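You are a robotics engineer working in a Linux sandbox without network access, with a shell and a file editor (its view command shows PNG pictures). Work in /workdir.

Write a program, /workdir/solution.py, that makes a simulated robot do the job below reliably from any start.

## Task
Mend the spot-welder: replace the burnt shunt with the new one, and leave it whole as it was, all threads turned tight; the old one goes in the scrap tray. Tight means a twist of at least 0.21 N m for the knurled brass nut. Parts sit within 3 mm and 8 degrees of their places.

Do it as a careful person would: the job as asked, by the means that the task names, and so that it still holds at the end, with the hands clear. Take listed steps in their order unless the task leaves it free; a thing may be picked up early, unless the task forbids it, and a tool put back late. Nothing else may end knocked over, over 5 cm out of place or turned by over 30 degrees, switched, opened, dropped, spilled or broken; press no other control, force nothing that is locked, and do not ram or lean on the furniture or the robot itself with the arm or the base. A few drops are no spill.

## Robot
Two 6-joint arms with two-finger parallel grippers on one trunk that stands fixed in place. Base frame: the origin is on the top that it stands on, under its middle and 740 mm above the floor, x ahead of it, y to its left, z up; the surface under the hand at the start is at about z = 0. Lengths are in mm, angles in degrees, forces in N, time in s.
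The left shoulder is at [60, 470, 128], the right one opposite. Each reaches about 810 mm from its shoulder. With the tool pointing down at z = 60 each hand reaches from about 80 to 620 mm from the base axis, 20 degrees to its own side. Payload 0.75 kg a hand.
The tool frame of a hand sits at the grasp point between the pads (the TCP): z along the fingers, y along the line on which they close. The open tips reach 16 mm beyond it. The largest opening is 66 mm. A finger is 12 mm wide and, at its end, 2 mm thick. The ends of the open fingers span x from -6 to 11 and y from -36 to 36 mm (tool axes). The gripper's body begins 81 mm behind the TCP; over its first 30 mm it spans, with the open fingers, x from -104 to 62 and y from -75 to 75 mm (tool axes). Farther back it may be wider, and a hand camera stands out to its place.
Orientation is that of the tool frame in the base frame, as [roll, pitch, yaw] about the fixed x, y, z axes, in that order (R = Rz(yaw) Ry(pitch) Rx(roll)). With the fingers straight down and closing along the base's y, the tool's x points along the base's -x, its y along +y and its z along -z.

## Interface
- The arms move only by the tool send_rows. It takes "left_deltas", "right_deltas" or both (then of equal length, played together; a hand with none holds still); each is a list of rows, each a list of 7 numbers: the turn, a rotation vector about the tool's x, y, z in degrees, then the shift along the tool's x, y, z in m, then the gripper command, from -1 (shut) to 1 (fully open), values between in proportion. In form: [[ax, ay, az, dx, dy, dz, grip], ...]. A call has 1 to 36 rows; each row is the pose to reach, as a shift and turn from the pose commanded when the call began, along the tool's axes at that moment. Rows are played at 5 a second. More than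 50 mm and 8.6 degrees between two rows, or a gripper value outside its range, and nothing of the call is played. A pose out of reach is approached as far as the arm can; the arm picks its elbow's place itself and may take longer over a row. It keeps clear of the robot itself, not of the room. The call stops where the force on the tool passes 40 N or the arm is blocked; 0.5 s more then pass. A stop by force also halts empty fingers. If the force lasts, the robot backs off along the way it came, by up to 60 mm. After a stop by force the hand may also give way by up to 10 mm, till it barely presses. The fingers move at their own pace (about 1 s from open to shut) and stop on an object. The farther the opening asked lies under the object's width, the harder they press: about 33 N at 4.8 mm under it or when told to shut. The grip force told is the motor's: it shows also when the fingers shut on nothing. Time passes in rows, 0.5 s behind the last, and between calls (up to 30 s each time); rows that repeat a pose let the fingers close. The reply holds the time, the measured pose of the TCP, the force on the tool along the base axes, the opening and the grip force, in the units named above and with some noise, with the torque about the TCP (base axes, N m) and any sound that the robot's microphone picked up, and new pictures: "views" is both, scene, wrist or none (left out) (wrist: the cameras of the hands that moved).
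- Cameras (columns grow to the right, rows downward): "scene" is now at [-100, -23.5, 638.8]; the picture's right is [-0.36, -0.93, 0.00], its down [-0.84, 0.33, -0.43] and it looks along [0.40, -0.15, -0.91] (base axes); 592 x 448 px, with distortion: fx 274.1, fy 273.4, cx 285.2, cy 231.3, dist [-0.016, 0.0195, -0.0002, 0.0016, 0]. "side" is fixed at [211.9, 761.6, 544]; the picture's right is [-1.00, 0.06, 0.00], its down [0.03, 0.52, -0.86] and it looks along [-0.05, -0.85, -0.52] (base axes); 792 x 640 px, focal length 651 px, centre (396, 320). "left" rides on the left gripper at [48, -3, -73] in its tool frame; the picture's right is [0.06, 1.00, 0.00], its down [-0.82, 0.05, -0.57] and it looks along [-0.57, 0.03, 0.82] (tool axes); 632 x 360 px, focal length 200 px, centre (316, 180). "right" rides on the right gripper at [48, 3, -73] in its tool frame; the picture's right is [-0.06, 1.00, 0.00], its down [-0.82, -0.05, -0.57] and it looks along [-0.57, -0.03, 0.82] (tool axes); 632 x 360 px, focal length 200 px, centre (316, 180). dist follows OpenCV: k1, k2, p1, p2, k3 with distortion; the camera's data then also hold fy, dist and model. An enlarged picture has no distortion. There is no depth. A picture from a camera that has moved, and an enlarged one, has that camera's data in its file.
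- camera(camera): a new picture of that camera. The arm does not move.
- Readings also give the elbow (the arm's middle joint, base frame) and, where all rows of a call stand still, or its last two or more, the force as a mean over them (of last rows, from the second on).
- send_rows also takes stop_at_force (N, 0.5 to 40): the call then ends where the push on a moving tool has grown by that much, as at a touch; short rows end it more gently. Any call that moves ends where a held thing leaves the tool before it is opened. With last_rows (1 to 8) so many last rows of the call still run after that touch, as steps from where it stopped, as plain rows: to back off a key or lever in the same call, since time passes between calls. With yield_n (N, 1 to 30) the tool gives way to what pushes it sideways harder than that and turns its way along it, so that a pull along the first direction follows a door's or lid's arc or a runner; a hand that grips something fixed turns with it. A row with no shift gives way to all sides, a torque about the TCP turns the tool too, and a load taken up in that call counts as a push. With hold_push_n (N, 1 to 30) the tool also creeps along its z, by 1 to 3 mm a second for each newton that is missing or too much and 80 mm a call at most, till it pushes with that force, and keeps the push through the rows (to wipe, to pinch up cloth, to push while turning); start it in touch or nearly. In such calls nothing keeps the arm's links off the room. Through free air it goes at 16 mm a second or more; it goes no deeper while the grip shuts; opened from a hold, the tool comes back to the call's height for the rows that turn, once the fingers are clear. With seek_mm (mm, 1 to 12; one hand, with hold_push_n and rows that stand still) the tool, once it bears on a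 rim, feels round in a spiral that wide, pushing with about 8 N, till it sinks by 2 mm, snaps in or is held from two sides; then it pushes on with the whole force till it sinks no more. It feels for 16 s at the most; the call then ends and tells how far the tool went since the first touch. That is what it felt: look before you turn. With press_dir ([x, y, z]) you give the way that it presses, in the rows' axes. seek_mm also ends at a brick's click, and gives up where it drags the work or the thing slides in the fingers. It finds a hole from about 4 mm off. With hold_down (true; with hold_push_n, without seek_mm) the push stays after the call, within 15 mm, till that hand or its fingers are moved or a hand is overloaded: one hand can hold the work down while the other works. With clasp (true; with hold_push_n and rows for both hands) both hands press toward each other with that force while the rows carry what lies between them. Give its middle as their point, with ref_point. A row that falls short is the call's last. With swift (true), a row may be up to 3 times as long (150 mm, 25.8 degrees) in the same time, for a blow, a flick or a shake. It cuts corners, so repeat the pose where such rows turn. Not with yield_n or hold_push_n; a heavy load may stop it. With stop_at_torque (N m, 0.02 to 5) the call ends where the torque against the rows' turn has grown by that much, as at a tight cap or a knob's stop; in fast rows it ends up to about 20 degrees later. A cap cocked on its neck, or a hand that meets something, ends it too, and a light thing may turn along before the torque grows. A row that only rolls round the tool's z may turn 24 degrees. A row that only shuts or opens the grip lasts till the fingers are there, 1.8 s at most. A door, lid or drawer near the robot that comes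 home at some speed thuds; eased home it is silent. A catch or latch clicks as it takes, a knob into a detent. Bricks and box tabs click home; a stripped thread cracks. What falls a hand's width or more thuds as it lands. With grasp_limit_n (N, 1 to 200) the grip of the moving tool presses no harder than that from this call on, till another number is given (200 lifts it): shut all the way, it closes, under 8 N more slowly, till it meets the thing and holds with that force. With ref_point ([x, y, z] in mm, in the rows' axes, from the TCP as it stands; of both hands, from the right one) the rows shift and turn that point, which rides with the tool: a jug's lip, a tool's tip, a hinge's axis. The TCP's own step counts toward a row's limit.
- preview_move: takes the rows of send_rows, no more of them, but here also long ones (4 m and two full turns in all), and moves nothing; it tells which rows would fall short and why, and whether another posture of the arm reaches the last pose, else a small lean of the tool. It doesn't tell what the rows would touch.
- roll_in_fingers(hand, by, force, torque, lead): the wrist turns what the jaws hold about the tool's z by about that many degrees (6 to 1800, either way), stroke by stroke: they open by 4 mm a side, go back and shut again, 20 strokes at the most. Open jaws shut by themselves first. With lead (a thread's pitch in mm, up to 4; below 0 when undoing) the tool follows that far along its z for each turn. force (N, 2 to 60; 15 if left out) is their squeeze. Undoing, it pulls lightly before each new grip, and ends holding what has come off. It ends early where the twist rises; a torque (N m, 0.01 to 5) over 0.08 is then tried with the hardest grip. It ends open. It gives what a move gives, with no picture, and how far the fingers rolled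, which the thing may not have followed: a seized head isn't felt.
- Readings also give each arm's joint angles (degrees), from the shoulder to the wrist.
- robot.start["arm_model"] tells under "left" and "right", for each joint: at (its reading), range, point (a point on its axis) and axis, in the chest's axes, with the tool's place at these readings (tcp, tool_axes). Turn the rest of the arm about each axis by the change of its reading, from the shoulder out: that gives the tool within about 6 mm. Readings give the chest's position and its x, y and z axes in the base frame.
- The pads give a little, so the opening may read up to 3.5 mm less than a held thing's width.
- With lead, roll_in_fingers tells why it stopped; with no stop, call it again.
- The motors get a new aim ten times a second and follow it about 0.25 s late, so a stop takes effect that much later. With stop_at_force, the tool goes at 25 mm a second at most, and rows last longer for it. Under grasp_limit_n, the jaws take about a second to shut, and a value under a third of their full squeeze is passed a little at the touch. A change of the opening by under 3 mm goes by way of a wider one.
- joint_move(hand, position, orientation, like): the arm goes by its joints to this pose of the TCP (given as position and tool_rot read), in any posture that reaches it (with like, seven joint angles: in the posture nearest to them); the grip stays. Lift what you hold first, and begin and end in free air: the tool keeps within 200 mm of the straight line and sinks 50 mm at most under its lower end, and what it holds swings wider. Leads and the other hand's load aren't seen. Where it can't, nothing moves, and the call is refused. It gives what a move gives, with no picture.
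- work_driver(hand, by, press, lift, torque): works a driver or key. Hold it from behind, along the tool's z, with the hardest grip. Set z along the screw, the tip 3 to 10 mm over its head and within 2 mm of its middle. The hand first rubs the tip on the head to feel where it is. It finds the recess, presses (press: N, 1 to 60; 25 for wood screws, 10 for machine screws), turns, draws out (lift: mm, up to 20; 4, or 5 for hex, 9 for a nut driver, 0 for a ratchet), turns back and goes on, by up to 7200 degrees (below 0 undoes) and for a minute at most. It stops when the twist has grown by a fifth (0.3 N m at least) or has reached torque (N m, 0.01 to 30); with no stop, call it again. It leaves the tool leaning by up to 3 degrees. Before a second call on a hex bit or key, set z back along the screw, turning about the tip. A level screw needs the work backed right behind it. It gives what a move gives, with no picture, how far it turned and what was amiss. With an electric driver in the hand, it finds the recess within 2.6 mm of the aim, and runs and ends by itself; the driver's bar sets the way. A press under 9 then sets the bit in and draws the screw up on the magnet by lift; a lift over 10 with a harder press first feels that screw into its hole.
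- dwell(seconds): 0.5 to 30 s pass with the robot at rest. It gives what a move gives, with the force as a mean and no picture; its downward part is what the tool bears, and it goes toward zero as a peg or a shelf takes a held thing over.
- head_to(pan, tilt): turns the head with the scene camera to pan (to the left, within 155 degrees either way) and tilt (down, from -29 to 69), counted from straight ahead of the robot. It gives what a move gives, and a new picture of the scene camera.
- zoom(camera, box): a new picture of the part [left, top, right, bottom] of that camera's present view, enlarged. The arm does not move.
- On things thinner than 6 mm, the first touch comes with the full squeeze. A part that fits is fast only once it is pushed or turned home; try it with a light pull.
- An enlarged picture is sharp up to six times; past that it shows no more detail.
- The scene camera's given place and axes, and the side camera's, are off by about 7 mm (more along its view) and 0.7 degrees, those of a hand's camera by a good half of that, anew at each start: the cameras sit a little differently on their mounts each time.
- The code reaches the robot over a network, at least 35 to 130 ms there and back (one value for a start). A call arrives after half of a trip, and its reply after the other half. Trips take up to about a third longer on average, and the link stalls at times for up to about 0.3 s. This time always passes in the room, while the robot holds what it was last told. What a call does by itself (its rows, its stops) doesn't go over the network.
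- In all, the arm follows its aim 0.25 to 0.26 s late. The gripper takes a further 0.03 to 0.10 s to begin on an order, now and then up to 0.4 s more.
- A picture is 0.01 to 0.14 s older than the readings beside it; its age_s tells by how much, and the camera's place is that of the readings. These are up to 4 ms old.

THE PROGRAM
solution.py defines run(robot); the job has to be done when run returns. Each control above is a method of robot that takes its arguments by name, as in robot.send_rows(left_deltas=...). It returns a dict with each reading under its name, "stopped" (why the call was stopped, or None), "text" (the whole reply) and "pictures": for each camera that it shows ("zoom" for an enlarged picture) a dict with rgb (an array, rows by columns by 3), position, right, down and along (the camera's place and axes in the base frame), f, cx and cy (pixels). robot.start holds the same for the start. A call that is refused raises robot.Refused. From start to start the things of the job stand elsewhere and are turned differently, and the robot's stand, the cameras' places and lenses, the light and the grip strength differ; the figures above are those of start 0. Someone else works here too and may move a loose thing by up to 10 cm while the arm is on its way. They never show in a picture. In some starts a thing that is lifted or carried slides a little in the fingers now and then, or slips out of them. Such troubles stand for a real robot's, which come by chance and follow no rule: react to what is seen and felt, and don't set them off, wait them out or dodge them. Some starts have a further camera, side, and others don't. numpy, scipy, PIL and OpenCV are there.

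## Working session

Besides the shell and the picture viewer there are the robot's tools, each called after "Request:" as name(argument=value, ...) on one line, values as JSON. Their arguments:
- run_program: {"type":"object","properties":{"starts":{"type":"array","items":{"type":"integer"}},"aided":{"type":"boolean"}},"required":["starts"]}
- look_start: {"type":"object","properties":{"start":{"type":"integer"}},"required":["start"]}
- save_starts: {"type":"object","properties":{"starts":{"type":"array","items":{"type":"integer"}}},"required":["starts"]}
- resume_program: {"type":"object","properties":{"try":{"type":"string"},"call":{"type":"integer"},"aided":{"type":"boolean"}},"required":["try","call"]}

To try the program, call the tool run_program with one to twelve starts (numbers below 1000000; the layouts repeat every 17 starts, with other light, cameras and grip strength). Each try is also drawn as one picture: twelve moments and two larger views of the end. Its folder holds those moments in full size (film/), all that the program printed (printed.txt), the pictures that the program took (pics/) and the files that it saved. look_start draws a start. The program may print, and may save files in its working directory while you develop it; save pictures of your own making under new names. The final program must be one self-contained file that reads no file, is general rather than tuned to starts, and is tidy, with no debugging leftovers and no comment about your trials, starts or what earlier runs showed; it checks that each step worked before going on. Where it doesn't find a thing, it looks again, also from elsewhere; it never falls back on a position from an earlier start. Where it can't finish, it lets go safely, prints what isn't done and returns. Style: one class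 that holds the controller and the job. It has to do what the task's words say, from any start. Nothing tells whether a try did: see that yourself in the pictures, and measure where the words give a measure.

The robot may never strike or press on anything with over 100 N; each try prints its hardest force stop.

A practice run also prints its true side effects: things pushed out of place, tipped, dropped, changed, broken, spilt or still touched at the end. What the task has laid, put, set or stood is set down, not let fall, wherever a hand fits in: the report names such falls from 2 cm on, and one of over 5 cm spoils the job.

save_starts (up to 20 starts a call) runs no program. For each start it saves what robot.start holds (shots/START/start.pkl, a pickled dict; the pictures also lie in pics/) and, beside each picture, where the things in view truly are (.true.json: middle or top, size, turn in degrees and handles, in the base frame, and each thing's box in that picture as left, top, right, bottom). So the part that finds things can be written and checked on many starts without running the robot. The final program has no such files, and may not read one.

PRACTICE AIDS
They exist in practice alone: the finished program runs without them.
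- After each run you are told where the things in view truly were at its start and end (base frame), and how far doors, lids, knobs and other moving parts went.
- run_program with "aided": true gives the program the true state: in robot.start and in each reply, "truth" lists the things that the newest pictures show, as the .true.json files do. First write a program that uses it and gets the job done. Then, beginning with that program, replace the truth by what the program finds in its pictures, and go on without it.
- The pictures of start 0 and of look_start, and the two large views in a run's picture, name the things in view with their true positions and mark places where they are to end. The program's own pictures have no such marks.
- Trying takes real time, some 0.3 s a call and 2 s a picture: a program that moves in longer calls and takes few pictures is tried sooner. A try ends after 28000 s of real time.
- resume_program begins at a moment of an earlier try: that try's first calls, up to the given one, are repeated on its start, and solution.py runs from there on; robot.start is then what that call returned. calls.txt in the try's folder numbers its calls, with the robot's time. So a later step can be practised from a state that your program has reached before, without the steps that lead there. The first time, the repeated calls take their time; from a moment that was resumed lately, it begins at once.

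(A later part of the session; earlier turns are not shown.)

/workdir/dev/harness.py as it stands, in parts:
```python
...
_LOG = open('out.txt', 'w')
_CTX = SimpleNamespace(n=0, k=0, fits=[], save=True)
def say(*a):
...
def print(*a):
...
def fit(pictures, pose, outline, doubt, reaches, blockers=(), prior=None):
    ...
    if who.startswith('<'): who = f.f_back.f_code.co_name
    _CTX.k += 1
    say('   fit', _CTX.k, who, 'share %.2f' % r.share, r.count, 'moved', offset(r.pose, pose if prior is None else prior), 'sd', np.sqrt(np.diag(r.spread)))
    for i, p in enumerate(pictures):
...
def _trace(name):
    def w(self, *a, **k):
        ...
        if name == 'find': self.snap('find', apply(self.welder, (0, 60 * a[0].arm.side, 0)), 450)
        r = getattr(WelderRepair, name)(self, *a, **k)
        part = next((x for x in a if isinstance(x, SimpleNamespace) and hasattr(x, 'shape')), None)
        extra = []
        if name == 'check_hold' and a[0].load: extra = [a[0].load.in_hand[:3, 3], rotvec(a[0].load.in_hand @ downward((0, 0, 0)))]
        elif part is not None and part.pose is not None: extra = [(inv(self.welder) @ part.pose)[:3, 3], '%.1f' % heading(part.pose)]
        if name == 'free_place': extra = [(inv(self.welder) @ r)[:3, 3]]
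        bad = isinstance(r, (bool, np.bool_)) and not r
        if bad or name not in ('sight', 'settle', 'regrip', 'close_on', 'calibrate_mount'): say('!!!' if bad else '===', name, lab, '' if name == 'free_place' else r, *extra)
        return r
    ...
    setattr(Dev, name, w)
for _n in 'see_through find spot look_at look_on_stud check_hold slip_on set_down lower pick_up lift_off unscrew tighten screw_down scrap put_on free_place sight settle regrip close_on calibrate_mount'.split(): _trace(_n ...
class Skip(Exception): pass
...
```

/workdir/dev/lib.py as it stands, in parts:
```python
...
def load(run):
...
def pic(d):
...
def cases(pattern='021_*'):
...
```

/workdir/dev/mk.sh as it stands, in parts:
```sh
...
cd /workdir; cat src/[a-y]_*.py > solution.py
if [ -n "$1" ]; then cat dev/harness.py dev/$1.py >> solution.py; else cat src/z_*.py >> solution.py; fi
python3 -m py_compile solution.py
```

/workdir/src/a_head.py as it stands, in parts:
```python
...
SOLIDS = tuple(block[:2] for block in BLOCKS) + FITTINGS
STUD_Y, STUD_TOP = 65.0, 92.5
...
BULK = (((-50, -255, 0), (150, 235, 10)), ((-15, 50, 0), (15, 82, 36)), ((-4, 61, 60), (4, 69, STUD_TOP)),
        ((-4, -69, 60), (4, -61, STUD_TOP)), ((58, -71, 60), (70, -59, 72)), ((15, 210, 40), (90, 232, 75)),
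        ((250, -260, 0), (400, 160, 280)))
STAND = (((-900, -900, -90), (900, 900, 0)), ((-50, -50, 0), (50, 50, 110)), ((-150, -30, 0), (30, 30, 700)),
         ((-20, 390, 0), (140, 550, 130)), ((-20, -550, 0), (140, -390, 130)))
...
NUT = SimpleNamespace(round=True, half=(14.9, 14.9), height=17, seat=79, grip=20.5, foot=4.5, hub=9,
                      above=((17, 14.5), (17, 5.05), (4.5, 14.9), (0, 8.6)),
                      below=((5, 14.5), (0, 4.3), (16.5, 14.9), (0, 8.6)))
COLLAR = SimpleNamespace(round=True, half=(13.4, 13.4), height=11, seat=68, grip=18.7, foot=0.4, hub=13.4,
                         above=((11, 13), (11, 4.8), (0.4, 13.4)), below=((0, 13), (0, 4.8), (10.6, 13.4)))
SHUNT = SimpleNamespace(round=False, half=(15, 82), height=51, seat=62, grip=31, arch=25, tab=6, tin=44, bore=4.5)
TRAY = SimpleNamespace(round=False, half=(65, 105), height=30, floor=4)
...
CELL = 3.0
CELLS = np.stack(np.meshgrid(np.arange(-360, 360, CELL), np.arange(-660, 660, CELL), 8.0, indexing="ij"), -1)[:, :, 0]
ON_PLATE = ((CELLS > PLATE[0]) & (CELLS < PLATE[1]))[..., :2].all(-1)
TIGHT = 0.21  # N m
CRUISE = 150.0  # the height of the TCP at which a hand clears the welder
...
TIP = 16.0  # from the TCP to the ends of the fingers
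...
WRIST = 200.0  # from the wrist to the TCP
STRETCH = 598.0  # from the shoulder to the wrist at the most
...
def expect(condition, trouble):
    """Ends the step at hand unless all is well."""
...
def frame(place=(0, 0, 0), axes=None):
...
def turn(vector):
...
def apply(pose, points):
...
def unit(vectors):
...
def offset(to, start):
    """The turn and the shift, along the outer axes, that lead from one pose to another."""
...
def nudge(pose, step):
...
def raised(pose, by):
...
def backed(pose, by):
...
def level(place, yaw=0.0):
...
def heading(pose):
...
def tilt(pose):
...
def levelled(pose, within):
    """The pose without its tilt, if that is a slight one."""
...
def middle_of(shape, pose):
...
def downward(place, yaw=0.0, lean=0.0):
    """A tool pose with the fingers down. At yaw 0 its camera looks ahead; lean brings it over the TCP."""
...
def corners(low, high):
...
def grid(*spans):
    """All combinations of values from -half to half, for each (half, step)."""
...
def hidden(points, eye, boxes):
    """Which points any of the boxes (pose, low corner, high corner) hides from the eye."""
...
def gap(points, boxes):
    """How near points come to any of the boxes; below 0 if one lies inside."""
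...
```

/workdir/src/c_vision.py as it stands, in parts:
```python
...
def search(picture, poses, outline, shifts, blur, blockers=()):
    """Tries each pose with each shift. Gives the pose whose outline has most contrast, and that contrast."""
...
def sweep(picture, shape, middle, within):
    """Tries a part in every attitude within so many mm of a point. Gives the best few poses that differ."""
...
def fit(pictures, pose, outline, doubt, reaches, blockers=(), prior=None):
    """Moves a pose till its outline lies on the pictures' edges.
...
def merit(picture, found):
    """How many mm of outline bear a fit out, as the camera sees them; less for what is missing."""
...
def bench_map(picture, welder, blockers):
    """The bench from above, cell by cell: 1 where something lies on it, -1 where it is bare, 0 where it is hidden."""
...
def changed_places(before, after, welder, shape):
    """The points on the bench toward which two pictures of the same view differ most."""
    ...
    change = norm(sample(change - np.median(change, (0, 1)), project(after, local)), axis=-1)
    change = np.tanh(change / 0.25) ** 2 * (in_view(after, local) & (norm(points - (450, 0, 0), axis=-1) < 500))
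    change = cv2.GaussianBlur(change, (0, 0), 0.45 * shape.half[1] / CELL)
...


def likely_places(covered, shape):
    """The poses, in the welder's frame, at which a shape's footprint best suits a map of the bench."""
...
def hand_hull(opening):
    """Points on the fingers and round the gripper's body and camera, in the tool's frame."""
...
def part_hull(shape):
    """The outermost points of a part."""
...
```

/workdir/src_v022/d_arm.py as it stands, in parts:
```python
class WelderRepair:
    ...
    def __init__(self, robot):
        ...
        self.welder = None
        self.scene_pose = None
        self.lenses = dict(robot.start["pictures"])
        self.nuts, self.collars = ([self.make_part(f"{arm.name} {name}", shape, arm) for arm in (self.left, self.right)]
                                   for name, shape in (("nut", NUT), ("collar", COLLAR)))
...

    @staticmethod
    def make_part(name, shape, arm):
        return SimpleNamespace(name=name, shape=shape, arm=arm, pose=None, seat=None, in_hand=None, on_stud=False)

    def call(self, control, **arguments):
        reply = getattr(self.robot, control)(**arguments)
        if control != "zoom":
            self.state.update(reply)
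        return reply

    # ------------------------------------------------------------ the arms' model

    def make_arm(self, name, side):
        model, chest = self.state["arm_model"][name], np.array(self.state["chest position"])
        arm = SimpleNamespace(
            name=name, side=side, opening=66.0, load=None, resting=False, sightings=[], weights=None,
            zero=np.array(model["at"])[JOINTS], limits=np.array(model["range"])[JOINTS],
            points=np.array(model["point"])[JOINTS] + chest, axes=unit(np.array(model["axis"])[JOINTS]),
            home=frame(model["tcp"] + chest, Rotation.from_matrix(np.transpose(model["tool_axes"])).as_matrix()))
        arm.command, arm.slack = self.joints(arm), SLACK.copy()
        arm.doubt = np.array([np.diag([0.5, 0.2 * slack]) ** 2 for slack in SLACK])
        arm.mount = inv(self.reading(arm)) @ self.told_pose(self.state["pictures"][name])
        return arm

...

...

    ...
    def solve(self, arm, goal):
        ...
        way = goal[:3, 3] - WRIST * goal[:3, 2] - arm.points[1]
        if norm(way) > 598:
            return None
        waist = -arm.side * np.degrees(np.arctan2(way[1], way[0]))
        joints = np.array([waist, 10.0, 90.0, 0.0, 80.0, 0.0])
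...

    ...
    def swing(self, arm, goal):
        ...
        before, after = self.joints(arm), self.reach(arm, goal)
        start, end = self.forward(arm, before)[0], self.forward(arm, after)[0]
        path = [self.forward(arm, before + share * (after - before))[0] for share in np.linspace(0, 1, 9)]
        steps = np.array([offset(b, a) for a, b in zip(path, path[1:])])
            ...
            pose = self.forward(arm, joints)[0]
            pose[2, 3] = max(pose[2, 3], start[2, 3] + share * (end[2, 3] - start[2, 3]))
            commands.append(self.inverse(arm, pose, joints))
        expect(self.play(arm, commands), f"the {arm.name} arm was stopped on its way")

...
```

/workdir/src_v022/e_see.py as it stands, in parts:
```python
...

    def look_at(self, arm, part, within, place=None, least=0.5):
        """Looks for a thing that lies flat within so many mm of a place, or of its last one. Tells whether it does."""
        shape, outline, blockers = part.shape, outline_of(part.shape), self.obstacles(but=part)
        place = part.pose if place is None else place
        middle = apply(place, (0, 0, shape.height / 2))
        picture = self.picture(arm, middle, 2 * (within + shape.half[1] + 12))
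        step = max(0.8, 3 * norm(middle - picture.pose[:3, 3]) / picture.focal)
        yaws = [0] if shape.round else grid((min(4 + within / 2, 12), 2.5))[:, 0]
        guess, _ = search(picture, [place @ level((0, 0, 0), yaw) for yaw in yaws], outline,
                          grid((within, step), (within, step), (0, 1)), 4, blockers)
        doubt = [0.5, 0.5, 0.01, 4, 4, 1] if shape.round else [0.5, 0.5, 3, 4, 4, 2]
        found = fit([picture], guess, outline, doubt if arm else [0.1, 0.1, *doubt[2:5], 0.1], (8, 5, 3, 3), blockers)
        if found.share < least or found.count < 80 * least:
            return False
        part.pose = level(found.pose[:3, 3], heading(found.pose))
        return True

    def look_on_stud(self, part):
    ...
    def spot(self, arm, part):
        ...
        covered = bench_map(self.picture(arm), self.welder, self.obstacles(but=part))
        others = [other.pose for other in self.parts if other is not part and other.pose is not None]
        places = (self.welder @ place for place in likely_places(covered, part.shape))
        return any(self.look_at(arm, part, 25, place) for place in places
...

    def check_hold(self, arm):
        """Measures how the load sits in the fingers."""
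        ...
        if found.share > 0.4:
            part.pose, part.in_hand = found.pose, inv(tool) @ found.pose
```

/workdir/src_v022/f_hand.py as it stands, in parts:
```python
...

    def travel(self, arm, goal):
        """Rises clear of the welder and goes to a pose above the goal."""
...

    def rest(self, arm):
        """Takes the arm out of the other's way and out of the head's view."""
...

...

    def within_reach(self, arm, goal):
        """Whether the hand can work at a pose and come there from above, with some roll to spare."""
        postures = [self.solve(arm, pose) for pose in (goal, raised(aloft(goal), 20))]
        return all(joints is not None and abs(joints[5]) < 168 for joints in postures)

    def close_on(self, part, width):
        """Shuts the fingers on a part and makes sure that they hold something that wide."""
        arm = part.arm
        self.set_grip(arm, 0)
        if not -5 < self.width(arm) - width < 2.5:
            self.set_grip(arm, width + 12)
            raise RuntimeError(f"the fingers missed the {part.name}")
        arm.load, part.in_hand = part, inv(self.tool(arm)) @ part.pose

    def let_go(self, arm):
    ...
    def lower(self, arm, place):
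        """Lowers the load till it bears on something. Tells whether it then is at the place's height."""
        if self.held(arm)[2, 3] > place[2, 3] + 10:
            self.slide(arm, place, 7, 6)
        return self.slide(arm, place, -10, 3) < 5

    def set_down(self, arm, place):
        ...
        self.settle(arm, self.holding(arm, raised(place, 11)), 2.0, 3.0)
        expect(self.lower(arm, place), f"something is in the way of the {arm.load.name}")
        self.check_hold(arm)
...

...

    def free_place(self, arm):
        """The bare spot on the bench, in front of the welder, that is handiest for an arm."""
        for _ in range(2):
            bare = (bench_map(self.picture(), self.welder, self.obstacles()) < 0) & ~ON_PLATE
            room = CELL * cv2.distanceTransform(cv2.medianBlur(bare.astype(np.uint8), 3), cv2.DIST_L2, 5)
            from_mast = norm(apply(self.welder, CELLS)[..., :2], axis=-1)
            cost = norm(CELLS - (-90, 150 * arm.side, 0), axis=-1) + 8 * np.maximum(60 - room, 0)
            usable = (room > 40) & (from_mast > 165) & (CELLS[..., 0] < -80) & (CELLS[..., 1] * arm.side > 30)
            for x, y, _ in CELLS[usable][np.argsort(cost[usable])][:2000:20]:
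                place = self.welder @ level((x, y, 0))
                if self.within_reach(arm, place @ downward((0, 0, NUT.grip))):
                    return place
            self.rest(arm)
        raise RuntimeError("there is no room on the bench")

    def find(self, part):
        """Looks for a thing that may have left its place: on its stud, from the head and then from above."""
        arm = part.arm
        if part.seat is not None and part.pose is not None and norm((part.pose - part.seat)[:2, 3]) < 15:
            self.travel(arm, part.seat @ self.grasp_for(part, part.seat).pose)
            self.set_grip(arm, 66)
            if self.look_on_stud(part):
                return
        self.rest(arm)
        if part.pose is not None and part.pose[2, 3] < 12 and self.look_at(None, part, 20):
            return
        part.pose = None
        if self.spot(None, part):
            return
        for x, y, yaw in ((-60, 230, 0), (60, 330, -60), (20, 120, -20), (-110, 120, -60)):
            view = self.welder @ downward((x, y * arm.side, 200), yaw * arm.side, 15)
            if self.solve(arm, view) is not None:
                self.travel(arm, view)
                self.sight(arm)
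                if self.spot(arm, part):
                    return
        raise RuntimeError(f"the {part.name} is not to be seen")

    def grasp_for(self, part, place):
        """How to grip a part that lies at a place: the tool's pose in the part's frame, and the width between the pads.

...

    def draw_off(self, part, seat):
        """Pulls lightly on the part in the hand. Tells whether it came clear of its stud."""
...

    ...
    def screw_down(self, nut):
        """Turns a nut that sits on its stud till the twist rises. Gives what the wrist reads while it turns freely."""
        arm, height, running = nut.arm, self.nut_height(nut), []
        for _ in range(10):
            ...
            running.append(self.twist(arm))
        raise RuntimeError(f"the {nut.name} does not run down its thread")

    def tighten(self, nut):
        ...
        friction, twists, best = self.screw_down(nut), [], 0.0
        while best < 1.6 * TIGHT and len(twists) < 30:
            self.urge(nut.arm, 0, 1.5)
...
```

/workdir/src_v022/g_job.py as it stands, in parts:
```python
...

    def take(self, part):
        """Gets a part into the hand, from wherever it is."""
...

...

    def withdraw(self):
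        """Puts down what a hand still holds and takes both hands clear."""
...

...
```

```bash
cd /workdir && cat > tmp/a.py <<'E'
exec(open('/workdir/tmp/ed.py').read())
sub('src/c_vision.py', '(norm(points - (450, 0, 0), axis=-1) < 500)', '(abs(points[..., 1]) < 540)')
sub('src/d_arm.py',
'''        self.scene_pose = None
''', '''        self.scene_pose = None
        self.scene_before = None
''',
'''        return SimpleNamespace(name=name, shape=shape, arm=arm, pose=None, seat=None, in_hand=None, on_stud=False)
''', '''        return SimpleNamespace(name=name, shape=shape, arm=arm, pose=None, seat=None, on_stud=False,
                               in_hand=None, well_held=False, failed_grips=[], twist=0.0)
''',
'''        if norm(way) > 598:''', '''        if norm(way) > STRETCH:''')
sub('src/e_see.py',
'''    def look_at(self, arm, part, within, place=None, least=0.5):
        """Looks for a thing that lies flat within so many mm of a place, or of its last one. Tells whether it does."""
''', '''    def surroundings(self, but=None):
        """Boxes round everything that a hand can meet."""
        boxes = [(self.welder, *box) for box in SOLIDS + BULK] + [(np.eye(4), *box) for box in STAND]
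        if self.tray.pose is not None:
            (x, y), z = TRAY.half, TRAY.height
            boxes += [(self.tray.pose @ level((0, 0, 0), yaw), low, (x, y, z))
                      for yaw in (0, 180) for low in ((x - 6, -y, 0), (-x, y - 6, 0))]
        return boxes + self.blockers(but)

    def is_another(self, part, middle, eye):
        """Whether what an eye sees at a point is rather another part of that kind."""
        others = [middle_of(other.shape, other.pose) for other in self.parts
                  if other is not part and other.pose is not None and other.shape.round == part.shape.round]
        return part is not self.tray and any(norm(np.cross(unit(middle - eye), each - eye)) < 14 for each in others)

    def look_at(self, arm, part, within, place=None, least=0.5):
        """Looks for a thing within so many mm of a pose, or of its last one. Tells whether it is there."""
''',
'''        middle = apply(place, (0, 0, shape.height / 2))
''', '''        middle = middle_of(shape, place)
''',
'''        guess, _ = search(picture, [place @ level((0, 0, 0), yaw) for yaw in yaws], outline,
                          grid((within, step), (within, step), (0, 1)), 4, blockers)
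        doubt = [0.5, 0.5, 0.01, 4, 4, 1] if shape.round else [0.5, 0.5, 3, 4, 4, 2]
        found = fit([picture], guess, outline, doubt if arm else [0.1, 0.1, *doubt[2:5], 0.1], (8, 5, 3, 3), blockers)
        if found.share < least or found.count < 80 * least:
            return False
        part.pose = level(found.pose[:3, 3], heading(found.pose))
        return True
''', '''        guess, _ = search(picture, [nudge(place, (0, 0, yaw, 0, 0, 0)) for yaw in yaws], outline,
                          grid((within, step), (within, step), (0, 1)), 4, blockers)
        doubt = [0.5, 0.5, 3, 4, 4, 2] if arm else [0.1, 0.1, 3, 4, 4, 0.1]
        found = fit([picture], guess, outline, doubt, (8, 5, 3, 3), blockers)
        mistaken = self.is_another(part, middle_of(shape, found.pose), picture.pose[:3, 3])
        if mistaken or found.share < least or found.count < 80 * least:
            return False
        turned = 0 if shape.round else offset(found.pose, place)[2]
        part.pose = frame(found.pose[:3, 3], turn((0, 0, turned)) @ place[:3, :3])
        return True

    def recognise(self, arm, part, middle):
        """Looks for a part near a point, however it may lie. Tells whether it is there."""
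        shape, blockers, within = part.shape, self.obstacles(but=part), 14 + 0.35 * part.shape.half[1]
        picture = self.picture(arm, middle, 2 * (within + shape.half[1] + 8))
        starts = sweep(picture, shape, middle, within) + ([part.pose] if arm else [])
        fits = [fit([picture], start, outline_of(shape), [8] * 3 + [15] * 3, (8, 6, 4, 3), blockers) for start in starts]
        found = max(fits, key=lambda each: merit(picture, each))
        seen = middle_of(shape, found.pose)
        mistaken = norm(seen - middle) > within + 25 or self.is_another(part, seen, picture.pose[:3, 3])
        if mistaken or merit(picture, found) < (54 if shape.round else 80):
            return False
        if shape is COLLAR and tilt(found.pose) > 90:
            found.pose = found.pose @ downward((0, 0, shape.height))
        part.pose = levelled(found.pose, 8 if shape.round else 3)
        return True
''')
cut('src/e_see.py', '''        others = [other.pose for other in self.parts if other is not part and other.pose is not None]
        places''', '''    def check_hold''', '''        return any(self.look_at(arm, part, 25, self.welder @ place) for place in likely_places(covered, part.shape))

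''')
sub('src/e_see.py', '''            part.pose, part.in_hand = found.pose, inv(tool) @ found.pose
''', '''            part.pose, part.in_hand = found.pose, inv(tool) @ found.pose

    # ------------------------------------------------------------ searching

    def examine(self, part, middle):
        """Has a close look at how a part lies near a point. Tells whether it is there."""
        arm = part.arm
        for yaw, back in ((0, 60), (0, 0), (-60, 50), (60, 50)):
            view = self.aloft(arm, downward(middle, heading(self.welder) + yaw * arm.side) @ frame((back, 0, 0)))
            shown = not hidden([middle], (view @ arm.mount)[:3, 3], self.obstacles(but=part)).any()
            if shown and self.solve(arm, view) is not None and self.clearance(part, view, 66) > 5:
                self.travel(arm, view)
                self.set_grip(arm, 66)
                self.sight(arm)
                if self.recognise(arm, part, middle):
                    return True
        return False

    def trace(self, part):
        """Looks for a part where it last was and where the scene has changed. Tells whether it was found."""
        self.rest(part.arm)
        shape, eye, boxes = part.shape, self.scene_pose[:3, 3], self.surroundings(but=part)
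        leads = [middle_of(shape, part.pose)]
        for point in changed_places(self.scene_before, self.picture(), self.welder, shape):
            ray = (eye - point) / (eye - point)[2]
            leads += [point + ray * (floor + shape.height / 2 - point[2]) for floor in (4, SHUNT.seat + 4)]
        leads = [lead for lead in leads if gap([lead], boxes) < shape.height + 8 and not self.is_another(part, lead, eye)]
        for lead in leads:
            self.rest(part.arm)
            if self.recognise(None, part, lead) and self.examine(part, middle_of(shape, part.pose)):
                if norm((part.pose - part.seat)[:2, 3]) < 8 and tilt(part.pose) < 12:
                    self.check_stud(part)
                return True
        return self.check_stud(part) or any(self.examine(part, lead) for lead in leads)

    def check_stud(self, part):
        self.travel(part.arm, part.seat @ self.hold_at_seat(part)[0])
        self.set_grip(part.arm, 66)
        return self.look_on_stud(part)

    def find(self, part):
        """Looks for a thing that may have left its place, from the head and from the hand."""
        arm, part.on_stud = part.arm, False
        if part is not self.tray and part.pose is not None and self.trace(part):
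            return
        self.rest(arm)
        if self.spot(None, part):
            return
        for x, y, yaw in ((-60, 230, 0), (60, 330, -60), (20, 120, -20), (-110, 120, -60)):
            view = self.welder @ downward((x, y * arm.side, 200), yaw * arm.side, 15)
            if self.solve(arm, view) is not None:
                self.travel(arm, view)
                self.sight(arm)
                if self.spot(arm, part):
                    return
        raise RuntimeError(f"the {part.name} is not to be seen")
''')

# ---------------- handling
sub('src/d_arm.py',
'''        start, end = self.forward(arm, before)[0], self.forward(arm, after)[0]
        path =''', '''        path =''',
'''            pose[2, 3] = max(pose[2, 3], start[2, 3] + share * (end[2, 3] - start[2, 3]))
            commands.append(self.inverse(arm, pose, joints))
''', '''            sunk = (1 - share) * self.lowest(arm, path[0]) + share * self.lowest(arm, path[-1]) - self.lowest(arm, pose)
            commands.append(self.inverse(arm, raised(pose, max(sunk, 0)), joints))
''')
cut('src/f_hand.py', '    def travel(', '    def rest(', '''    @staticmethod
    def lowest(arm, pose):
        """The height of the lowest point of the fingers or of their load."""
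        if arm.load:
            return apply(pose @ arm.load.in_hand, part_hull(arm.load.shape))[:, 2].min()
        return apply(pose, (0, 0, TIP))[2]

    def aloft(self, arm, pose):
        """The pose, raised till the hand clears the welder and all on it, and drawn in as far as the arm needs."""
        tops = [apply(place, corners(low, high))[:, 2].max() for place, low, high in self.blockers(but=arm.load)]
        pose = raised(pose, max(0.0, CRUISE - pose[2, 3], max(tops + [STUD_TOP]) + 15 - self.lowest(arm, pose)))
        way = backed(pose, WRIST)[:3, 3] - arm.points[1]
        excess = norm(way[:2]) - np.sqrt((STRETCH - 4) ** 2 - way[2] ** 2)
        return frame((*unit(way[:2]) * -max(excess, 0), 0)) @ pose

    def travel(self, arm, goal):
        """Rises clear of the welder and goes to a pose above the goal."""
        above = self.aloft(arm, self.tool(arm))
        if self.tool(arm)[2, 3] < above[2, 3] - 8:
            self.glide(arm, above)
        self.swing(arm, self.aloft(arm, goal))

''')
cut('src/f_hand.py', '    def within_reach(', '    def close_on(', '''    def within_reach(self, arm, goal):
        """Whether the hand can work at a pose and come there from above, with some way to spare in the wrist."""
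        for pose in (goal, backed(goal, 45), raised(goal, CRUISE + 20 - goal[2, 3])):
            joints = self.solve(arm, pose)
            if joints is None or not 20 < joints[4] < 120 or abs(joints[5]) > 168:
                return False
        return True

    def clearance(self, part, goal, opening):
        """How near a hand that comes for a part along its own axis gets to anything else."""
        points = np.vstack([apply(backed(goal, by), hand_hull(opening)) for by in (0, 22, 45)])
        return gap(points, self.surroundings(but=part))

''')
sub('src/f_hand.py',
'''        arm.load, part.in_hand = part, inv(self.tool(arm)) @ part.pose
''', '''        arm.load, part.in_hand, part.well_held = part, inv(self.tool(arm)) @ part.pose, True
''',
'''        """Lowers the load till it bears on something. Tells whether it then is at the place's height."""''',
'''        """Lowers the load till it bears on something. Gives how far it then is above the place."""''',
'''        return self.slide(arm, place, -10, 3) < 5
''', '''        return self.slide(arm, place, -12, 3)
''',
'''expect(self.lower(arm, place), f"something''', '''expect(self.lower(arm, place) < 9, f"something''')
cut('src/f_hand.py', '    def free_place(', '    def draw_off(', '''    def free_place(self, arm):
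        """The handiest pose for the load on a bare spot of the bench, as nearly upright as the hand can bring it."""
        part, lying = arm.load, levelled(righted(arm.load.in_hand), 10)
        hull = apply(lying, part_hull(part.shape))
        lying = frame((*-hull.mean(0)[:2], -hull[:, 2].min())) @ lying
        for _ in range(2):
            bare = (bench_map(self.picture(), self.welder, self.obstacles()) < 0) & ~ON_PLATE
            room = cv2.distanceTransform(cv2.medianBlur(bare.astype(np.uint8), 3), cv2.DIST_L2, 5)
            room = CELL * room - part.shape.half[1]
            from_trunk = norm(apply(self.welder, CELLS)[..., :2], axis=-1)
            cost = norm(CELLS - (-90, 150 * arm.side, 0), axis=-1) + 8 * np.maximum(45 - room, 0)
            usable = (room > 15) & (from_trunk > 165) & (CELLS[..., 0] < 200) & (CELLS[..., 1] * arm.side > 30)
            spots = CELLS[usable][np.argsort(cost[usable])][:2000:20]
            for (x, y, _), yaw in itertools.product(spots, (0, -40, 40, -80)):
                place = self.welder @ level((x, y, 0), yaw * arm.side) @ lying
                goal = self.holding(arm, place)
                if self.clearance(part, raised(goal, 20), 66) > 12 and self.within_reach(arm, goal):
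                    return place
            self.rest(arm)
        raise RuntimeError("there is no room on the bench")

    def proper_holds(self, part):
        """The grips to work with, best first: the tool's pose in the part's frame, and the width between the pads."""
        shape = part.shape
        if shape.round:
            return [(downward((0, 0, shape.grip)), 2 * shape.half[0])]
        astride = [(downward((0, 0, shape.grip), 0, lean), 2 * shape.arch) for lean in (0, -8, -16, -24)]
        if part is self.spare:
            return [hold for hold in astride if self.within_reach(part.arm, part.seat @ hold[0])]
        return [(backed(downward((0, 0, shape.height - 5), 90 * part.arm.side * way, 20 * way), 8), 2 * shape.half[0])
                for way in (1, -1)] + astride

    def hold_at_seat(self, part):
        for pose, width in self.proper_holds(part):
            if self.within_reach(part.arm, part.seat @ pose):
                return pose, width
        raise RuntimeError(f"the seat of the {part.name} is out of reach")

    def grasps(self, part):
        """Every way to grip a loose part, with what speaks against it.

        Each part is the same when turned round, so a grasp also tells which way it is taken to lie.
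        """
        shape = part.shape
        holds = [(pose, width, 3.0 * rank, True) for rank, (pose, width) in enumerate(self.proper_holds(part))]
        for pose, width, depth in makeshift_holds(shape):
            askew = max(0.0, tilt(righted(inv(pose))) - np.degrees(6 / shape.half[1]))
            holds.append((pose, width, 150 + 2 * askew - 0.3 * tilt(pose) - 3 * depth, False))
        toward_welder = unit((self.welder - part.pose)[:2, 3] + (40, 0))
        for (pose, width, cost, proper), yaw in itertools.product(holds, range(0, 360, 15 if shape.round else 180)):
            place = part.pose @ level((0, 0, 0), yaw)
            tool = place @ pose
            slant = 180 - tilt(tool)
            if slant < 55:
                cost += 0.5 * slant + 10 * tool[:2, 0] @ toward_welder + 30 * abs(tool[2, 1])
                cost += sum(80 * np.exp(-(norm(offset(tool, failed)) / 30) ** 2) for failed in part.failed_grips)
                for spare, margin, extra in ((15, 2.0, 0), (8, 1.0, 25), (6, -3.0, 250)):
                    yield SimpleNamespace(pose=pose, width=width, place=place, proper=proper,
                                          opening=min(width + spare, 66), margin=margin, cost=cost + extra)

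    def grasp_for(self, part):
        """The best grasp on a loose part that the hand has room and reach for."""
        hovering = np.clip(gap(apply(part.pose, part_hull(part.shape)), self.surroundings(but=part)), -4, 4)
        for grasp in sorted(self.grasps(part), key=lambda each: each.cost):
            goal = raised(grasp.place @ grasp.pose, -hovering)
            if self.clearance(part, goal, grasp.opening) > grasp.margin and self.within_reach(part.arm, goal):
                return grasp
        raise RuntimeError(f"the {part.name} is out of reach")

    def pick_up(self, part):
        """Takes up a loose part."""
        arm, grasp = part.arm, self.grasp_for(part)
        part.pose = grasp.place
        self.travel(arm, backed(part.pose @ grasp.pose, 45))
        self.set_grip(arm, grasp.opening)
        self.glide(arm, raised(backed(part.pose @ grasp.pose, 45), 20))
        self.sight(arm)
        expect(self.look_at(arm, part, 20), f"the {part.name} is not where it was")
        part.failed_grips.append(part.pose @ grasp.pose)
        expect(self.clearance(part, backed(part.pose @ grasp.pose, 4), grasp.opening) > -4, "the hand has no room")
        self.settle(arm, backed(part.pose @ grasp.pose, 45), 2.5, 5)
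        self.settle(arm, backed(part.pose @ grasp.pose, 18), 1.5, 3)
        expect(self.look_at(arm, part, 4, least=0.3), f"the {part.name} is not where it was")
        self.settle(arm, part.pose @ grasp.pose, 0.9)
        self.close_on(part, grasp.width)
        part.well_held = grasp.proper
        self.glide(arm, raised(backed(self.tool(arm), 20), 5), pace=4)
        part.failed_grips.pop()

    def lift_off(self, part):
        """Draws a collar or a shunt off its stud or studs."""
        arm, (hold, width) = part.arm, self.hold_at_seat(part)
        self.travel(arm, part.seat @ hold)
        self.set_grip(arm, width + 13)
        self.sight(arm)
        self.settle(arm, raised(part.seat @ hold, 16), 1.5, 3)
        self.sight(arm)
        self.settle(arm, part.seat @ hold, 0.9)
        part.pose = part.seat
        self.close_on(part, width)
        expect(self.draw_off(part, part.seat), f"the {part.name} sticks on its stud")

''')
sub('src/f_hand.py',
'''        raise RuntimeError(f"the {nut.name} does not run down its thread")
''', '''        self.take_off_again(nut, "does not take its thread")
''')
cut('src/g_job.py', '    def take(', '    def withdraw(', '''    def grip(self, part):
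        """Gets a part into the hand, from wherever it is. Tells whether it sits there fit to work with."""
        if not part.arm.load:
            if not part.on_stud:
                self.pick_up(part)
            elif part.shape is NUT:
                self.unscrew(part)
            else:
                self.lift_off(part)
        self.check_hold(part.arm)
        return part.well_held and (not part.shape.round or tilt(part.in_hand) > 172)

    def take(self, part):
        """Gets a part properly into the hand, by way of the bench if need be."""
        if not self.grip(part):
            self.lay_aside(part)
            expect(self.grip(part), f"the {part.name} sits askew in the fingers")

    def lay_aside(self, part):
        """Leaves a part upright on the bench. One that lies on its back is turned over in stages."""
        for _ in range(4):
            self.grip(part)
            place = self.free_place(part.arm)
            self.travel(part.arm, self.holding(part.arm, place))
            self.set_down(part.arm, place)
            part.pose = levelled(part.pose, 10)
            if tilt(part.pose) > 10:
                self.find(part)
            if tilt(part.pose) < 10:
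                return
        raise RuntimeError(f"the {part.name} does not come to lie upright")

    def in_tray(self, part):
        hull = apply(inv(self.tray.pose) @ part.pose, part_hull(part.shape))
        return (abs(hull[:, :2]) < TRAY.half).all() and hull[:, 2].max() < TRAY.floor + part.shape.height + 10

    def scrap(self, part):
        arm, tray = part.arm, self.tray
        if not self.look_at(None, tray, 20):
            self.find(tray)
        if self.in_tray(part) and not arm.load:
            return
        self.take(part)
        tray.pose = level(tray.pose[:3, 3], heading(tray.pose) % 180)
        if not self.within_reach(arm, self.holding(arm, tray.pose)):
            tray.pose = tray.pose @ level((0, 0, 0), 180)
        self.travel(arm, self.holding(arm, tray.pose))
        expect(self.look_at(arm, tray, 20) or self.look_at(None, tray, 20), "the scrap tray is not where it was")
        place = level((*tray.pose[:2, 3], TRAY.floor), heading(tray.pose))
        self.set_down(arm, place)
        self.rest(arm)
        seen = self.look_at(None, tray, 20) and self.look_at(None, part, 20, place)
        expect(seen and self.in_tray(part), f"the {part.name} is not inside the tray")

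    def put_on(self, part):
        arm = part.arm
        self.take(part)
        self.slip_on(part)
        if self.lower(arm, part.seat) > 5:
            self.stir(arm, 3.0)
            expect(self.lower(arm, part.seat) < 5, f"the {part.name} sticks on its stud")
        self.let_go(arm)
        self.glide(arm, raised(self.tool(arm), 35))
        expect(self.look_on_stud(part) and part.pose[2, 3] < part.shape.seat + 5, f"the {part.name} is not seated")

    def screw_on(self, nut):
        if not nut.on_stud:
            self.take(nut)
            self.slip_on(nut)
            self.urge(nut.arm, -2, self.stroke_left(nut.arm, 1))
        nut.twist = self.tighten(nut)
        if self.nut_height(nut) > NUT.seat + 3.5 or not nut.twist:
            self.lay_aside(nut)
            raise RuntimeError(f"the {nut.name} does not run down its thread")
        expect(nut.twist > 1.2 * TIGHT, f"the {nut.name} does not get tight")

    def see_through(self, action, part):
        """Does a step. Where it goes wrong, finds the part anew and starts over, unless the same keeps happening."""
        self.rest(self.left)
        self.rest(self.right)
        self.scene_before, troubles = self.picture(), []
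        while True:
            try:
                if part.arm.load and part.on_stud:
                    self.let_go(part.arm)
                if troubles and not part.arm.load:
                    self.find(part)
                return action(part)
            except RuntimeError as trouble:
                troubles.append(str(trouble))
                if troubles.count(troubles[-1]) > 4:
                    raise
                print(f"Starting the step over, as {trouble}.")

''')
sub('src/f_hand.py',
'''        self.take_off_again(nut, "does not take its thread")
''', '''        return None
''',
'''        """Turns a nut that sits on its stud till the twist rises. Gives what the wrist reads while it turns freely."""
''', '''        """Turns a nut till the twist rises. Gives what the wrist read while it turned freely; None if it never rose."""
''',
'''        while best < 1.6 * TIGHT and len(twists) < 30:''', '''        while friction is not None and best < 1.6 * TIGHT and len(twists) < 30:''')
sub('dev/harness.py', "'see_through find spot look_at", "'see_through find spot recognise examine grasp_for look_at",
'''    if name == 'free_place': extra = [(inv(self.welder) @ r)[:3, 3]]
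''', '''    if name == 'free_place': extra = [(inv(self.welder) @ r)[:3, 3], 'tilt %.0f' % tilt(r), 'q', self.solve(a[0], self.holding(a[0], r)).round()]
        if name == 'grasp_for': extra += ['proper', r.proper, 'w', r.width, 'open', r.opening, 'cost %.0f' % r.cost, 'slant %.0f' % (180 - tilt(r.place @ r.pose)), 'left %.0f' % tilt(righted(inv(r.pose))), 'q', self.solve(part.arm, r.place @ r.pose), '%.1fs' % (time.process_time() - t0)]
''',
"'%.1f' % heading(part.pose)]", "'%.1f' % heading(part.pose), 'tilt %.0f' % tilt(part.pose)]",
"'' if name == 'free_place' else r", "'' if name in ('free_place', 'grasp_for') else r",
"        r = getattr(WelderRepair, name)(self, *a, **k)\n", "        t0 = time.process_time(); r = getattr(WelderRepair, name)(self, *a, **k)\n",
'''    _CTX.k += 1
''', '''    if who == 'recognise': _CTX.rec.append((merit(pictures[0], r), r, pictures, outline, blockers)); return r
    return _show(who, r, pictures, pose, outline, blockers, prior)
def _show(who, r, pictures, pose, outline, blockers, prior=None):
    _CTX.k += 1
''',
"fits=[], save=True", "fits=[], rec=[], save=True",
'''        extra = []
''', '''        extra = []
        if name == 'recognise':
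            m, f, ps, o, b = max(_CTX.rec, key=lambda e: e[0]); _show('recognise', f, ps, f.pose, o, b)
            say('     merits', [(int(e[0]), int(tilt(e[1].pose))) for e in sorted(_CTX.rec, key=lambda e: -e[0])[:8]], 'lead', apply(inv(self.welder), a[2]).round(), 'found', (inv(self.welder) @ f.pose)[:3, 3].round()); _CTX.rec = []
''')
E
python3 tmp/a.py && dev/mk.sh job && grep -n "make_way_for\|aloft(" src/*.py && cat > tmp/t5.py <<'E'
exec(open('/workdir/dev/lib.py').read())
import time
start = pickle.load(open(sorted(glob.glob('/workdir/shots/*/start.pkl'))[0], 'rb'))
kind = sys.argv[1]; out = []
for c in cases():
    if ('shunt' in c.part) != (kind == 'shunt'): continue
    w = WelderRepair(SimpleNamespace(start=start))
    p = pic(c.D[c.n[3] or c.n[2]]); w.welder = p.welder
    for q, (name, pose, _) in zip(w.parts, p.parts):
        q.pose = pose; q.seat = w.welder @ frame((0, STUD_Y * q.arm.side * q.shape.round, q.shape.seat))
    part = [q for q in w.parts if q.name == c.part][0]
    if part is w.spare: w.burnt.pose = None
    w.tray.pose = w.welder @ level((40, -355, 0), 90)
    w.picture = lambda *a: p
    ok = w.recognise(part.arm, part, c.centre)
    out.append((c.run, c.part, ok, w.welder, [q.pose for q in w.parts], c.truth))
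    print(c.run[-3:], c.part, ok, flush=True)
pickle.dump(out, open('tmp/poses_%s.pkl' % kind, 'wb'))
E
(python3 tmp/t5.py ring | grep False &  python3 tmp/t5.py shunt | grep False; wait)
cat > tmp/t6.py <<'E'
exec(open('/workdir/dev/lib.py').read())
import time
start = pickle.load(open(sorted(glob.glob('/workdir/shots/*/start.pkl'))[0], 'rb'))
for run, name, ok, welder, poses, truth in pickle.load(open('tmp/poses_ring.pkl', 'rb')) + pickle.load(open('tmp/poses_shunt.pkl', 'rb')):
    if not ok: continue
    w = WelderRepair(SimpleNamespace(start=start)); w.welder = welder
    for q, pose in zip(w.parts, poses): q.pose = pose; q.seat = w.welder @ frame((0, STUD_Y * q.arm.side * q.shape.round, q.shape.seat))
    part = [q for q in w.parts if q.name == name][0]; w.tray.pose = w.welder @ level((40, -355, 0), 90)
    t = time.time()
    try:
        r = w.grasp_for(part)
        s = ' '.join(map(str, ['P' if r.proper else 'm', r.width, r.opening, 'cost %.0f' % r.cost, 'slant %.0f' % (180 - tilt(r.place @ r.pose)), 'left %.0f' % tilt(righted(inv(r.pose))), w.solve(part.arm, r.place @ r.pose).round().astype(int)]))
    except RuntimeError as e: s = str(e)
    print(run[-3:], '%-12s' % name, apply(inv(welder), middle_of(part.shape, part.pose)).round().astype(int), 'tilt %.0f' % tilt(part.pose), s, '%.1fs' % (time.time() - t), flush=True)
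E
python3 tmp/t6.py
```

```text
src/e_see.py:194:            view = self.aloft(arm, downward(middle, heading(self.welder) + yaw * arm.side) @ frame((back, 0, 0)))
src/f_hand.py:11:    def aloft(self, arm, pose):
src/f_hand.py:21:        above = self.aloft(arm, self.tool(arm))
src/f_hand.py:24:        self.swing(arm, self.aloft(arm, goal))
src/f_hand.py:32:    def make_way_for(self, arm):
src/g_job.py:14:            self.make_way_for(arm)
125 left nut False
127 right nut False
130 new shunt False
120 left nut     [-128   90    7] tilt 0 P 29.8 44.8 cost -10 slant 0 left 0 [80 26 94  0 60 68] 0.2s
120 right nut    [-39 -89  20] tilt 0 m 29.8 44.8 cost 77 slant 8 left 0 [ 64   9 119  -2  45  15] 0.6s
120 right collar [ -85 -165    6] tilt 12 P 26.8 41.8 cost 0 slant 12 left 0 [ 73  -1 137 -17  42  72] 0.2s
120 left collar  [-29  79  14] tilt 8 m 26.8 41.8 cost 110 slant 30 left 0 [ 81  30  92 -36  58 107] 3.0s
121 left nut     [-202   91    8] tilt 179 m 29.8 37.8 cost 322 slant 52 left 90 [  69   38   91   51   78 -130] 3.5s
121 right collar [ -97 -138    6] tilt 9 P 26.8 41.8 cost -2 slant 9 left 0 [ 76   1 134 -12  46  80] 0.2s
121 left collar  [-93 127   6] tilt 13 P 26.8 41.8 cost 0 slant 13 left 0 [ 82  23 101 -15  57  79] 0.2s
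122 right collar [ -73 -140    5] tilt 13 P 26.8 41.8 cost 2 slant 13 left 0 [ 72   5 129 -18  46  84] 0.2s
122 left collar  [-37  81  16] tilt 0 m 26.8 41.8 cost 103 slant 23 left 0 [ 77  27  94 -26  55  86] 2.2s
123 left nut     [-66  97  14] tilt 161 m 29.8 44.8 cost 313 slant 5 left 112 [ 80   8 122   5  47  85] 2.2s
123 right nut    [  57 -272   10] tilt 179 m 29.8 44.8 cost 358 slant 1 left 134 [ 56   1 132   0  48 -31] 6.3s
123 right collar [ -68 -102    7] tilt 0 m 26.8 34.8 cost 123 slant 15 left 0 [ 77  20 107  19  55  81] 5.5s
123 left collar  [-96  65  -4] tilt 16 the left collar is out of reach 10.8s
124 left nut     [-149   77   10] tilt 179 m 29.8 44.8 cost 306 slant 38 left 96 [102   2 145 -90  21 -60] 2.2s
124 right nut    [-107 -112    7] tilt 0 m 29.8 44.8 cost 79 slant 8 left 0 [ 79  20 104   9  57  74] 0.6s
124 right collar [  8 -47  73] tilt 0 P 26.8 41.8 cost -7 slant 0 left 0 [ 71  30  74   0  76 -29] 0.2s
124 left collar  [-78 114   5] tilt 11 P 26.8 41.8 cost -0 slant 11 left 0 [ 83   8 124 -14  50 104] 0.2s
125 right nut    [ -21 -279   11] tilt 0 P 29.8 37.8 cost 23 slant 0 left 0 [ 61  -3 137   0  46  63] 0.4s
125 right collar [  5 -46  71] tilt 16 P 26.8 32.8 cost 257 slant 16 left 0 [ 78  32  73 -16  81   6] 8.1s
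125 left collar  [-6 87 72] tilt 22 P 26.8 34.8 cost 44 slant 22 left 0 [ 61  -2 124  18  40 136] 0.4s
126 left nut     [-13  96  76] tilt 171 m 29.8 44.8 cost 316 slant 23 left 119 [ 67  33  73 -11  95 -14] 2.8s
126 right nut    [ -34 -147   20] tilt 0 P 29.8 44.8 cost -10 slant 0 left 0 [ 60  12 114   0  54   2] 0.3s
126 right collar [-107 -141    6] tilt 10 P 26.8 41.8 cost -3 slant 10 left 0 [ 77   8 124 -14  45  65] 0.2s
126 left collar  [-196   47    6] tilt 0 m 26.8 34.8 cost 132 slant 30 left 0 [73 30 95 31 68 58] 6.3s
127 right collar [-102 -141    6] tilt 11 P 26.8 41.8 cost -1 slant 11 left 0 [ 81  24  98 -13  58  81] 0.2s
127 left collar  [-188  305   17] tilt 88 the left collar is out of reach 14.8s
128 left nut     [-13  97  71] tilt 179 m 29.8 44.8 cost 319 slant 23 left 112 [ 65  35  70  -4  98 -12] 3.1s
128 right nut    [-80 -90   9] tilt 0 P 29.8 44.8 cost -6 slant 0 left 0 [ 71  18 107   0  55  86] 0.2s
128 right collar [  5 -46  82] tilt 89 m 26.8 41.8 cost 163 slant 28 left 44 [ 52  32  75  26  84 -27] 1.4s
128 left collar  [-95 134   6] tilt 12 P 26.8 41.8 cost -1 slant 12 left 0 [ 79  12 118 -15  50  84] 0.2s
129 left nut     [-101   43   13] tilt 91 m 29.8 44.8 cost 117 slant 27 left 22 [ 84  43  67 -13  93   0] 0.4s
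129 right collar [ -64 -129    8] tilt 23 P 26.8 41.8 cost 6 slant 23 left 0 [ 81  11 122 -32  47  99] 0.3s
129 left collar  [-3 94 72] tilt 14 m 26.8 41.8 cost 84 slant 8 left 0 [ 64  25  84  -1  80 -19] 0.7s
130 left nut     [ 3 95 77] tilt 156 m 29.8 44.8 cost 310 slant 6 left 113 [ 64   5 111   3  59 -29] 2.4s
130 right nut    [ -23 -148   19] tilt 0 P 29.8 44.8 cost -10 slant 0 left 0 [ 69  15 109   0  55   5] 0.3s
130 right collar [  15 -121   21] tilt 89 m 26.8 41.8 cost 111 slant 30 left 23 [ 75  12 122 -40  28  52] 0.3s
131 right nut    [ -83 -120   11] tilt 23 P 29.8 44.8 cost 6 slant 23 left 0 [ 83  13 119 -31  49  93] 0.3s
131 right collar [ -47 -145   17] tilt 0 P 26.8 41.8 cost -9 slant 0 left 0 [ 63  12 115   0  54 -18] 0.3s
131 left collar  [-10  96  68] tilt 0 P 26.8 41.8 cost 9 slant 0 left 0 [ 62  18  94   0  68 152] 0.3s
120 burnt shunt  [ 16 -22  87] tilt 0 P 50 65 cost -2 slant 0 left 0 [60 21 87  0 72 50] 0.1s
120 new shunt    [106 126  79] tilt 104 the new shunt is out of reach 0.6s
121 burnt shunt  [  60 -121   90] tilt 0 P 30 45 cost 1 slant 20 left 0 [ 56  14  95 -17  82 -53] 0.1s
121 new shunt    [ 25 345  14] tilt 90 m 50 65 cost 164 slant 17 left 38 [ 45  -4 141 -12  27  -3] 0.5s
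122 burnt shunt  [  38 -114   87] tilt 0 P 30 45 cost 1 slant 20 left 0 [ 58  18  90 -16  85 -48] 0.1s
122 new shunt    [113 332  26] tilt 0 P 50 65 cost 0 slant 16 left 0 [ 25  10 120  16  39 -52] 0.1s
123 burnt shunt  [  65 -136   90] tilt 0 P 30 45 cost 1 slant 20 left 0 [ 72  21  85 -14  89 -42] 0.1s
123 new shunt    [189 344  26] tilt 0 P 50 65 cost -2 slant 0 left 0 [ 18   4 125   0  51 -21] 0.1s
124 burnt shunt  [ 80 -88  80] tilt 68 m 50 65 cost 110 slant 33 left 0 [  51   43   57   26  101 -161] 0.1s
124 new shunt    [101 146 113] tilt 0 P 50 65 cost -3 slant 0 left 0 [  48    8  102    0   71 -140] 0.1s
125 burnt shunt  [38  2 82] tilt 54 m 30 38 cost 159 slant 52 left 0 [ 51  50  50  51  94 -21] 0.7s
125 new shunt    [ 61 330  27] tilt 0 P 50 65 cost -9 slant 0 left 0 [ 26  -8 140   0  48 -99] 0.1s
126 new shunt    [-19 355  28] tilt 0 P 50 65 cost -4 slant 0 left 0 [  31  -10  142    0   48 -117] 0.1s
127 burnt shunt  [  7 -25  87] tilt 0 P 30 45 cost 10 slant 20 left 0 [ 63  37  59  15  70 -47] 0.1s
127 new shunt    [-20 274  27] tilt 0 P 50 65 cost -10 slant 0 left 0 [ 29 -12 144   0  48 -36] 0.1s
128 burnt shunt  [39  4 82] tilt 51 m 30 45 cost 146 slant 51 left 0 [ 43  46  57  50  91 -30] 0.7s
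128 new shunt    [ -2   6 104] tilt 12 P 50 65 cost 2 slant 12 left 0 [66 25 79  1 65 65] 0.1s
129 burnt shunt  [  46 -156   67] tilt 24 P 30 45 cost 0 slant 5 left 0 [ 55   9 104  -5  64 -91] 0.1s
129 new shunt    [119 319  26] tilt 0 P 50 65 cost -7 slant 0 left 0 [ 27  11 116   0  53 -35] 0.1s
131 burnt shunt  [ 41 -78  86] tilt 0 P 30 45 cost 1 slant 20 left 0 [ 64  32  68 -16  93 -51] 0.1s
131 new shunt    [-34 405  27] tilt 0 P 50 65 cost 30 slant 24 left 0 [ 34  -3 139 -14  65 155] 0.2s
```

```bash
cd /workdir && cat > tmp/t7.py <<'E'
exec(open('/workdir/dev/lib.py').read())
which = int(sys.argv[1])
for c in cases():
    if 'shunt' in c.part or c.n[which] is None: continue
    shape = NUT if 'nut' in c.part else COLLAR
    p = pic(c.D[c.n[which]])
    blockers = [(p.welder, np.add(low, 1), np.add(high, -1)) for low, high in SOLIDS]
    fits = [fit([p], s, outline_of(shape), [8] * 3 + [15] * 3, (8, 6, 4, 3), blockers) for s in sweep(p, shape, c.centre, 18)]
    f = max(fits, key=lambda e: merit(p, e)); m = []
    for flip in (0, 180):
        st = [frame(middle_of(shape, f.pose), turn((flip, 0, 0))) @ frame((0, 0, -shape.height / 2))]
        g = fit([p], st[0], outline_of(shape), [0.1, 0.1, 8] + [15] * 3, (10, 8, 6, 4, 3), blockers); m.append(merit(p, g))
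    print(c.run[-3:], '%-12s' % c.part, 'true %3d free %3d' % (c.truth['tilt'], tilt(f.pose)), 'merit %3d' % merit(p, f), 'up %.2f down %.2f' % tuple(np.array(m) / merit(p, f)))
E
python3 tmp/t7.py 2 > tmp/a.txt & python3 tmp/t7.py 3 > tmp/b.txt; wait; join -j1 <(awk '{k=$1"_"$2"_"$3; $1=$2=$3=""; print k, $0}' tmp/a.txt | sort) <(awk '{k=$1"_"$2"_"$3; $1=$2=$3=$4=$5=""; print k, "|", $0}' tmp/b.txt | sort)
```

```text
120_left_collar true 180 free 0 merit 127 up 0.98 down 0.97 | free 8 merit 101 up 0.99 down 0.94
120_right_collar true 0 free 0 merit 129 up 0.97 down 0.96 | free 11 merit 108 up 0.93 down 0.88
120_right_nut true 0 free 1 merit 160 up 0.98 down 0.67 | free 0 merit 138 up 1.00 down 0.62
121_left_collar true 0 free 179 merit 116 up 1.00 down 0.98 | free 12 merit 113 up 0.99 down 0.94
121_right_collar true 0 free 0 merit 132 up 0.99 down 0.98 | free 8 merit 116 up 0.94 down 0.89
122_left_collar true 0 free 0 merit 129 up 1.00 down 0.99 | free 0 merit 130 up 0.99 down 0.93
122_right_collar true 180 free 0 merit 135 up 1.00 down 0.99 | free 12 merit 97 up 0.81 down 0.76
123_left_nut true 159 free 158 merit 175 up 0.25 down 0.28 | free 160 merit 168 up 0.42 down 0.41
123_right_nut true 180 free 179 merit 161 up 0.65 down 0.98 | free 179 merit 149 up 0.61 down 0.96
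124_left_collar true 0 free 0 merit 135 up 1.00 down 0.99 | free 10 merit 115 up 0.89 down 0.85
124_right_collar true 180 free 0 merit 140 up 0.99 down 0.98 | free 0 merit 98 up 0.93 down 0.87
125_left_collar true 158 free 22 merit 120 up 0.34 down 0.33 | free 22 merit 115 up 0.45 down 0.42
125_left_nut true 82 free 61 merit 42 up 0.36 down 0.53 | free 75 merit 52 up 0.60 down 0.60
125_right_collar true 180 free 0 merit 133 up 0.99 down 0.98 | free 17 merit 83 up 1.02 down 0.98
125_right_nut true 0 free 1 merit 158 up 0.98 down 0.37 | free 1 merit 136 up 0.97 down 0.61
126_left_nut true 170 free 170 merit 179 up 0.45 down 0.53 | free 170 merit 132 up 0.54 down 0.49
126_right_collar true 0 free 0 merit 138 up 0.99 down 0.97 | free 10 merit 116 up 0.92 down 0.87
126_right_nut true 0 free 1 merit 157 up 1.01 down 0.34 | free 1 merit 142 up 0.98 down 0.64
127_left_collar true 90 free 90 merit 72 up 0.25 down 0.25 | free 91 merit 56 up 0.33 down 0.32
127_right_collar true 0 free 0 merit 117 up 0.99 down 0.98 | free 11 merit 112 up 0.96 down 0.91
127_right_nut true 0 free 94 merit 40 up 0.23 down 0.32 | free 111 merit 20 up 0.74 down 0.45
128_left_collar true 180 free 0 merit 133 up 0.99 down 0.98 | free 11 merit 93 up 0.69 down 0.66
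128_left_nut true 180 free 178 merit 168 up 0.66 down 1.01 | free 178 merit 151 up 0.73 down 0.95
128_right_collar true 90 free 89 merit 64 up 0.45 down 0.45 | free 91 merit 56 up 0.19 down 0.18
128_right_nut true 0 free 1 merit 159 up 0.98 down 0.67 | free 3 merit 122 up 0.99 down 0.60
129_left_collar true 166 free 14 merit 122 up 0.44 down 0.44 | free 14 merit 88 up 0.72 down 0.67
129_left_nut true 90 free 91 merit 67 up 0.32 down 0.56 | free 91 merit 72 up 0.33 down 0.44
129_right_collar true 180 free 179 merit 116 up 1.01 down 1.00 | free 23 merit 88 up 0.72 down 0.68
130_left_nut true 156 free 156 merit 138 up 0.37 down 0.47 | free 155 merit 134 up 0.36 down 0.32
130_right_collar true 90 free 89 merit 86 up 0.29 down 0.29 | free 91 merit 59 up 0.23 down 0.22
130_right_nut true 0 free 1 merit 162 up 1.00 down 0.40 | free 0 merit 147 up 0.97 down 0.61
131_left_collar true 180 free 0 merit 143 up 1.00 down 0.99 | free 0 merit 103 up 0.96 down 0.90
131_right_collar true 0 free 0 merit 144 up 1.00 down 0.99 | free 0 merit 122 up 0.99 down 0.94
131_right_nut true 0 free 1 merit 158 up 0.97 down 0.63 | free 23 merit 126 up 0.25 down 0.28
```

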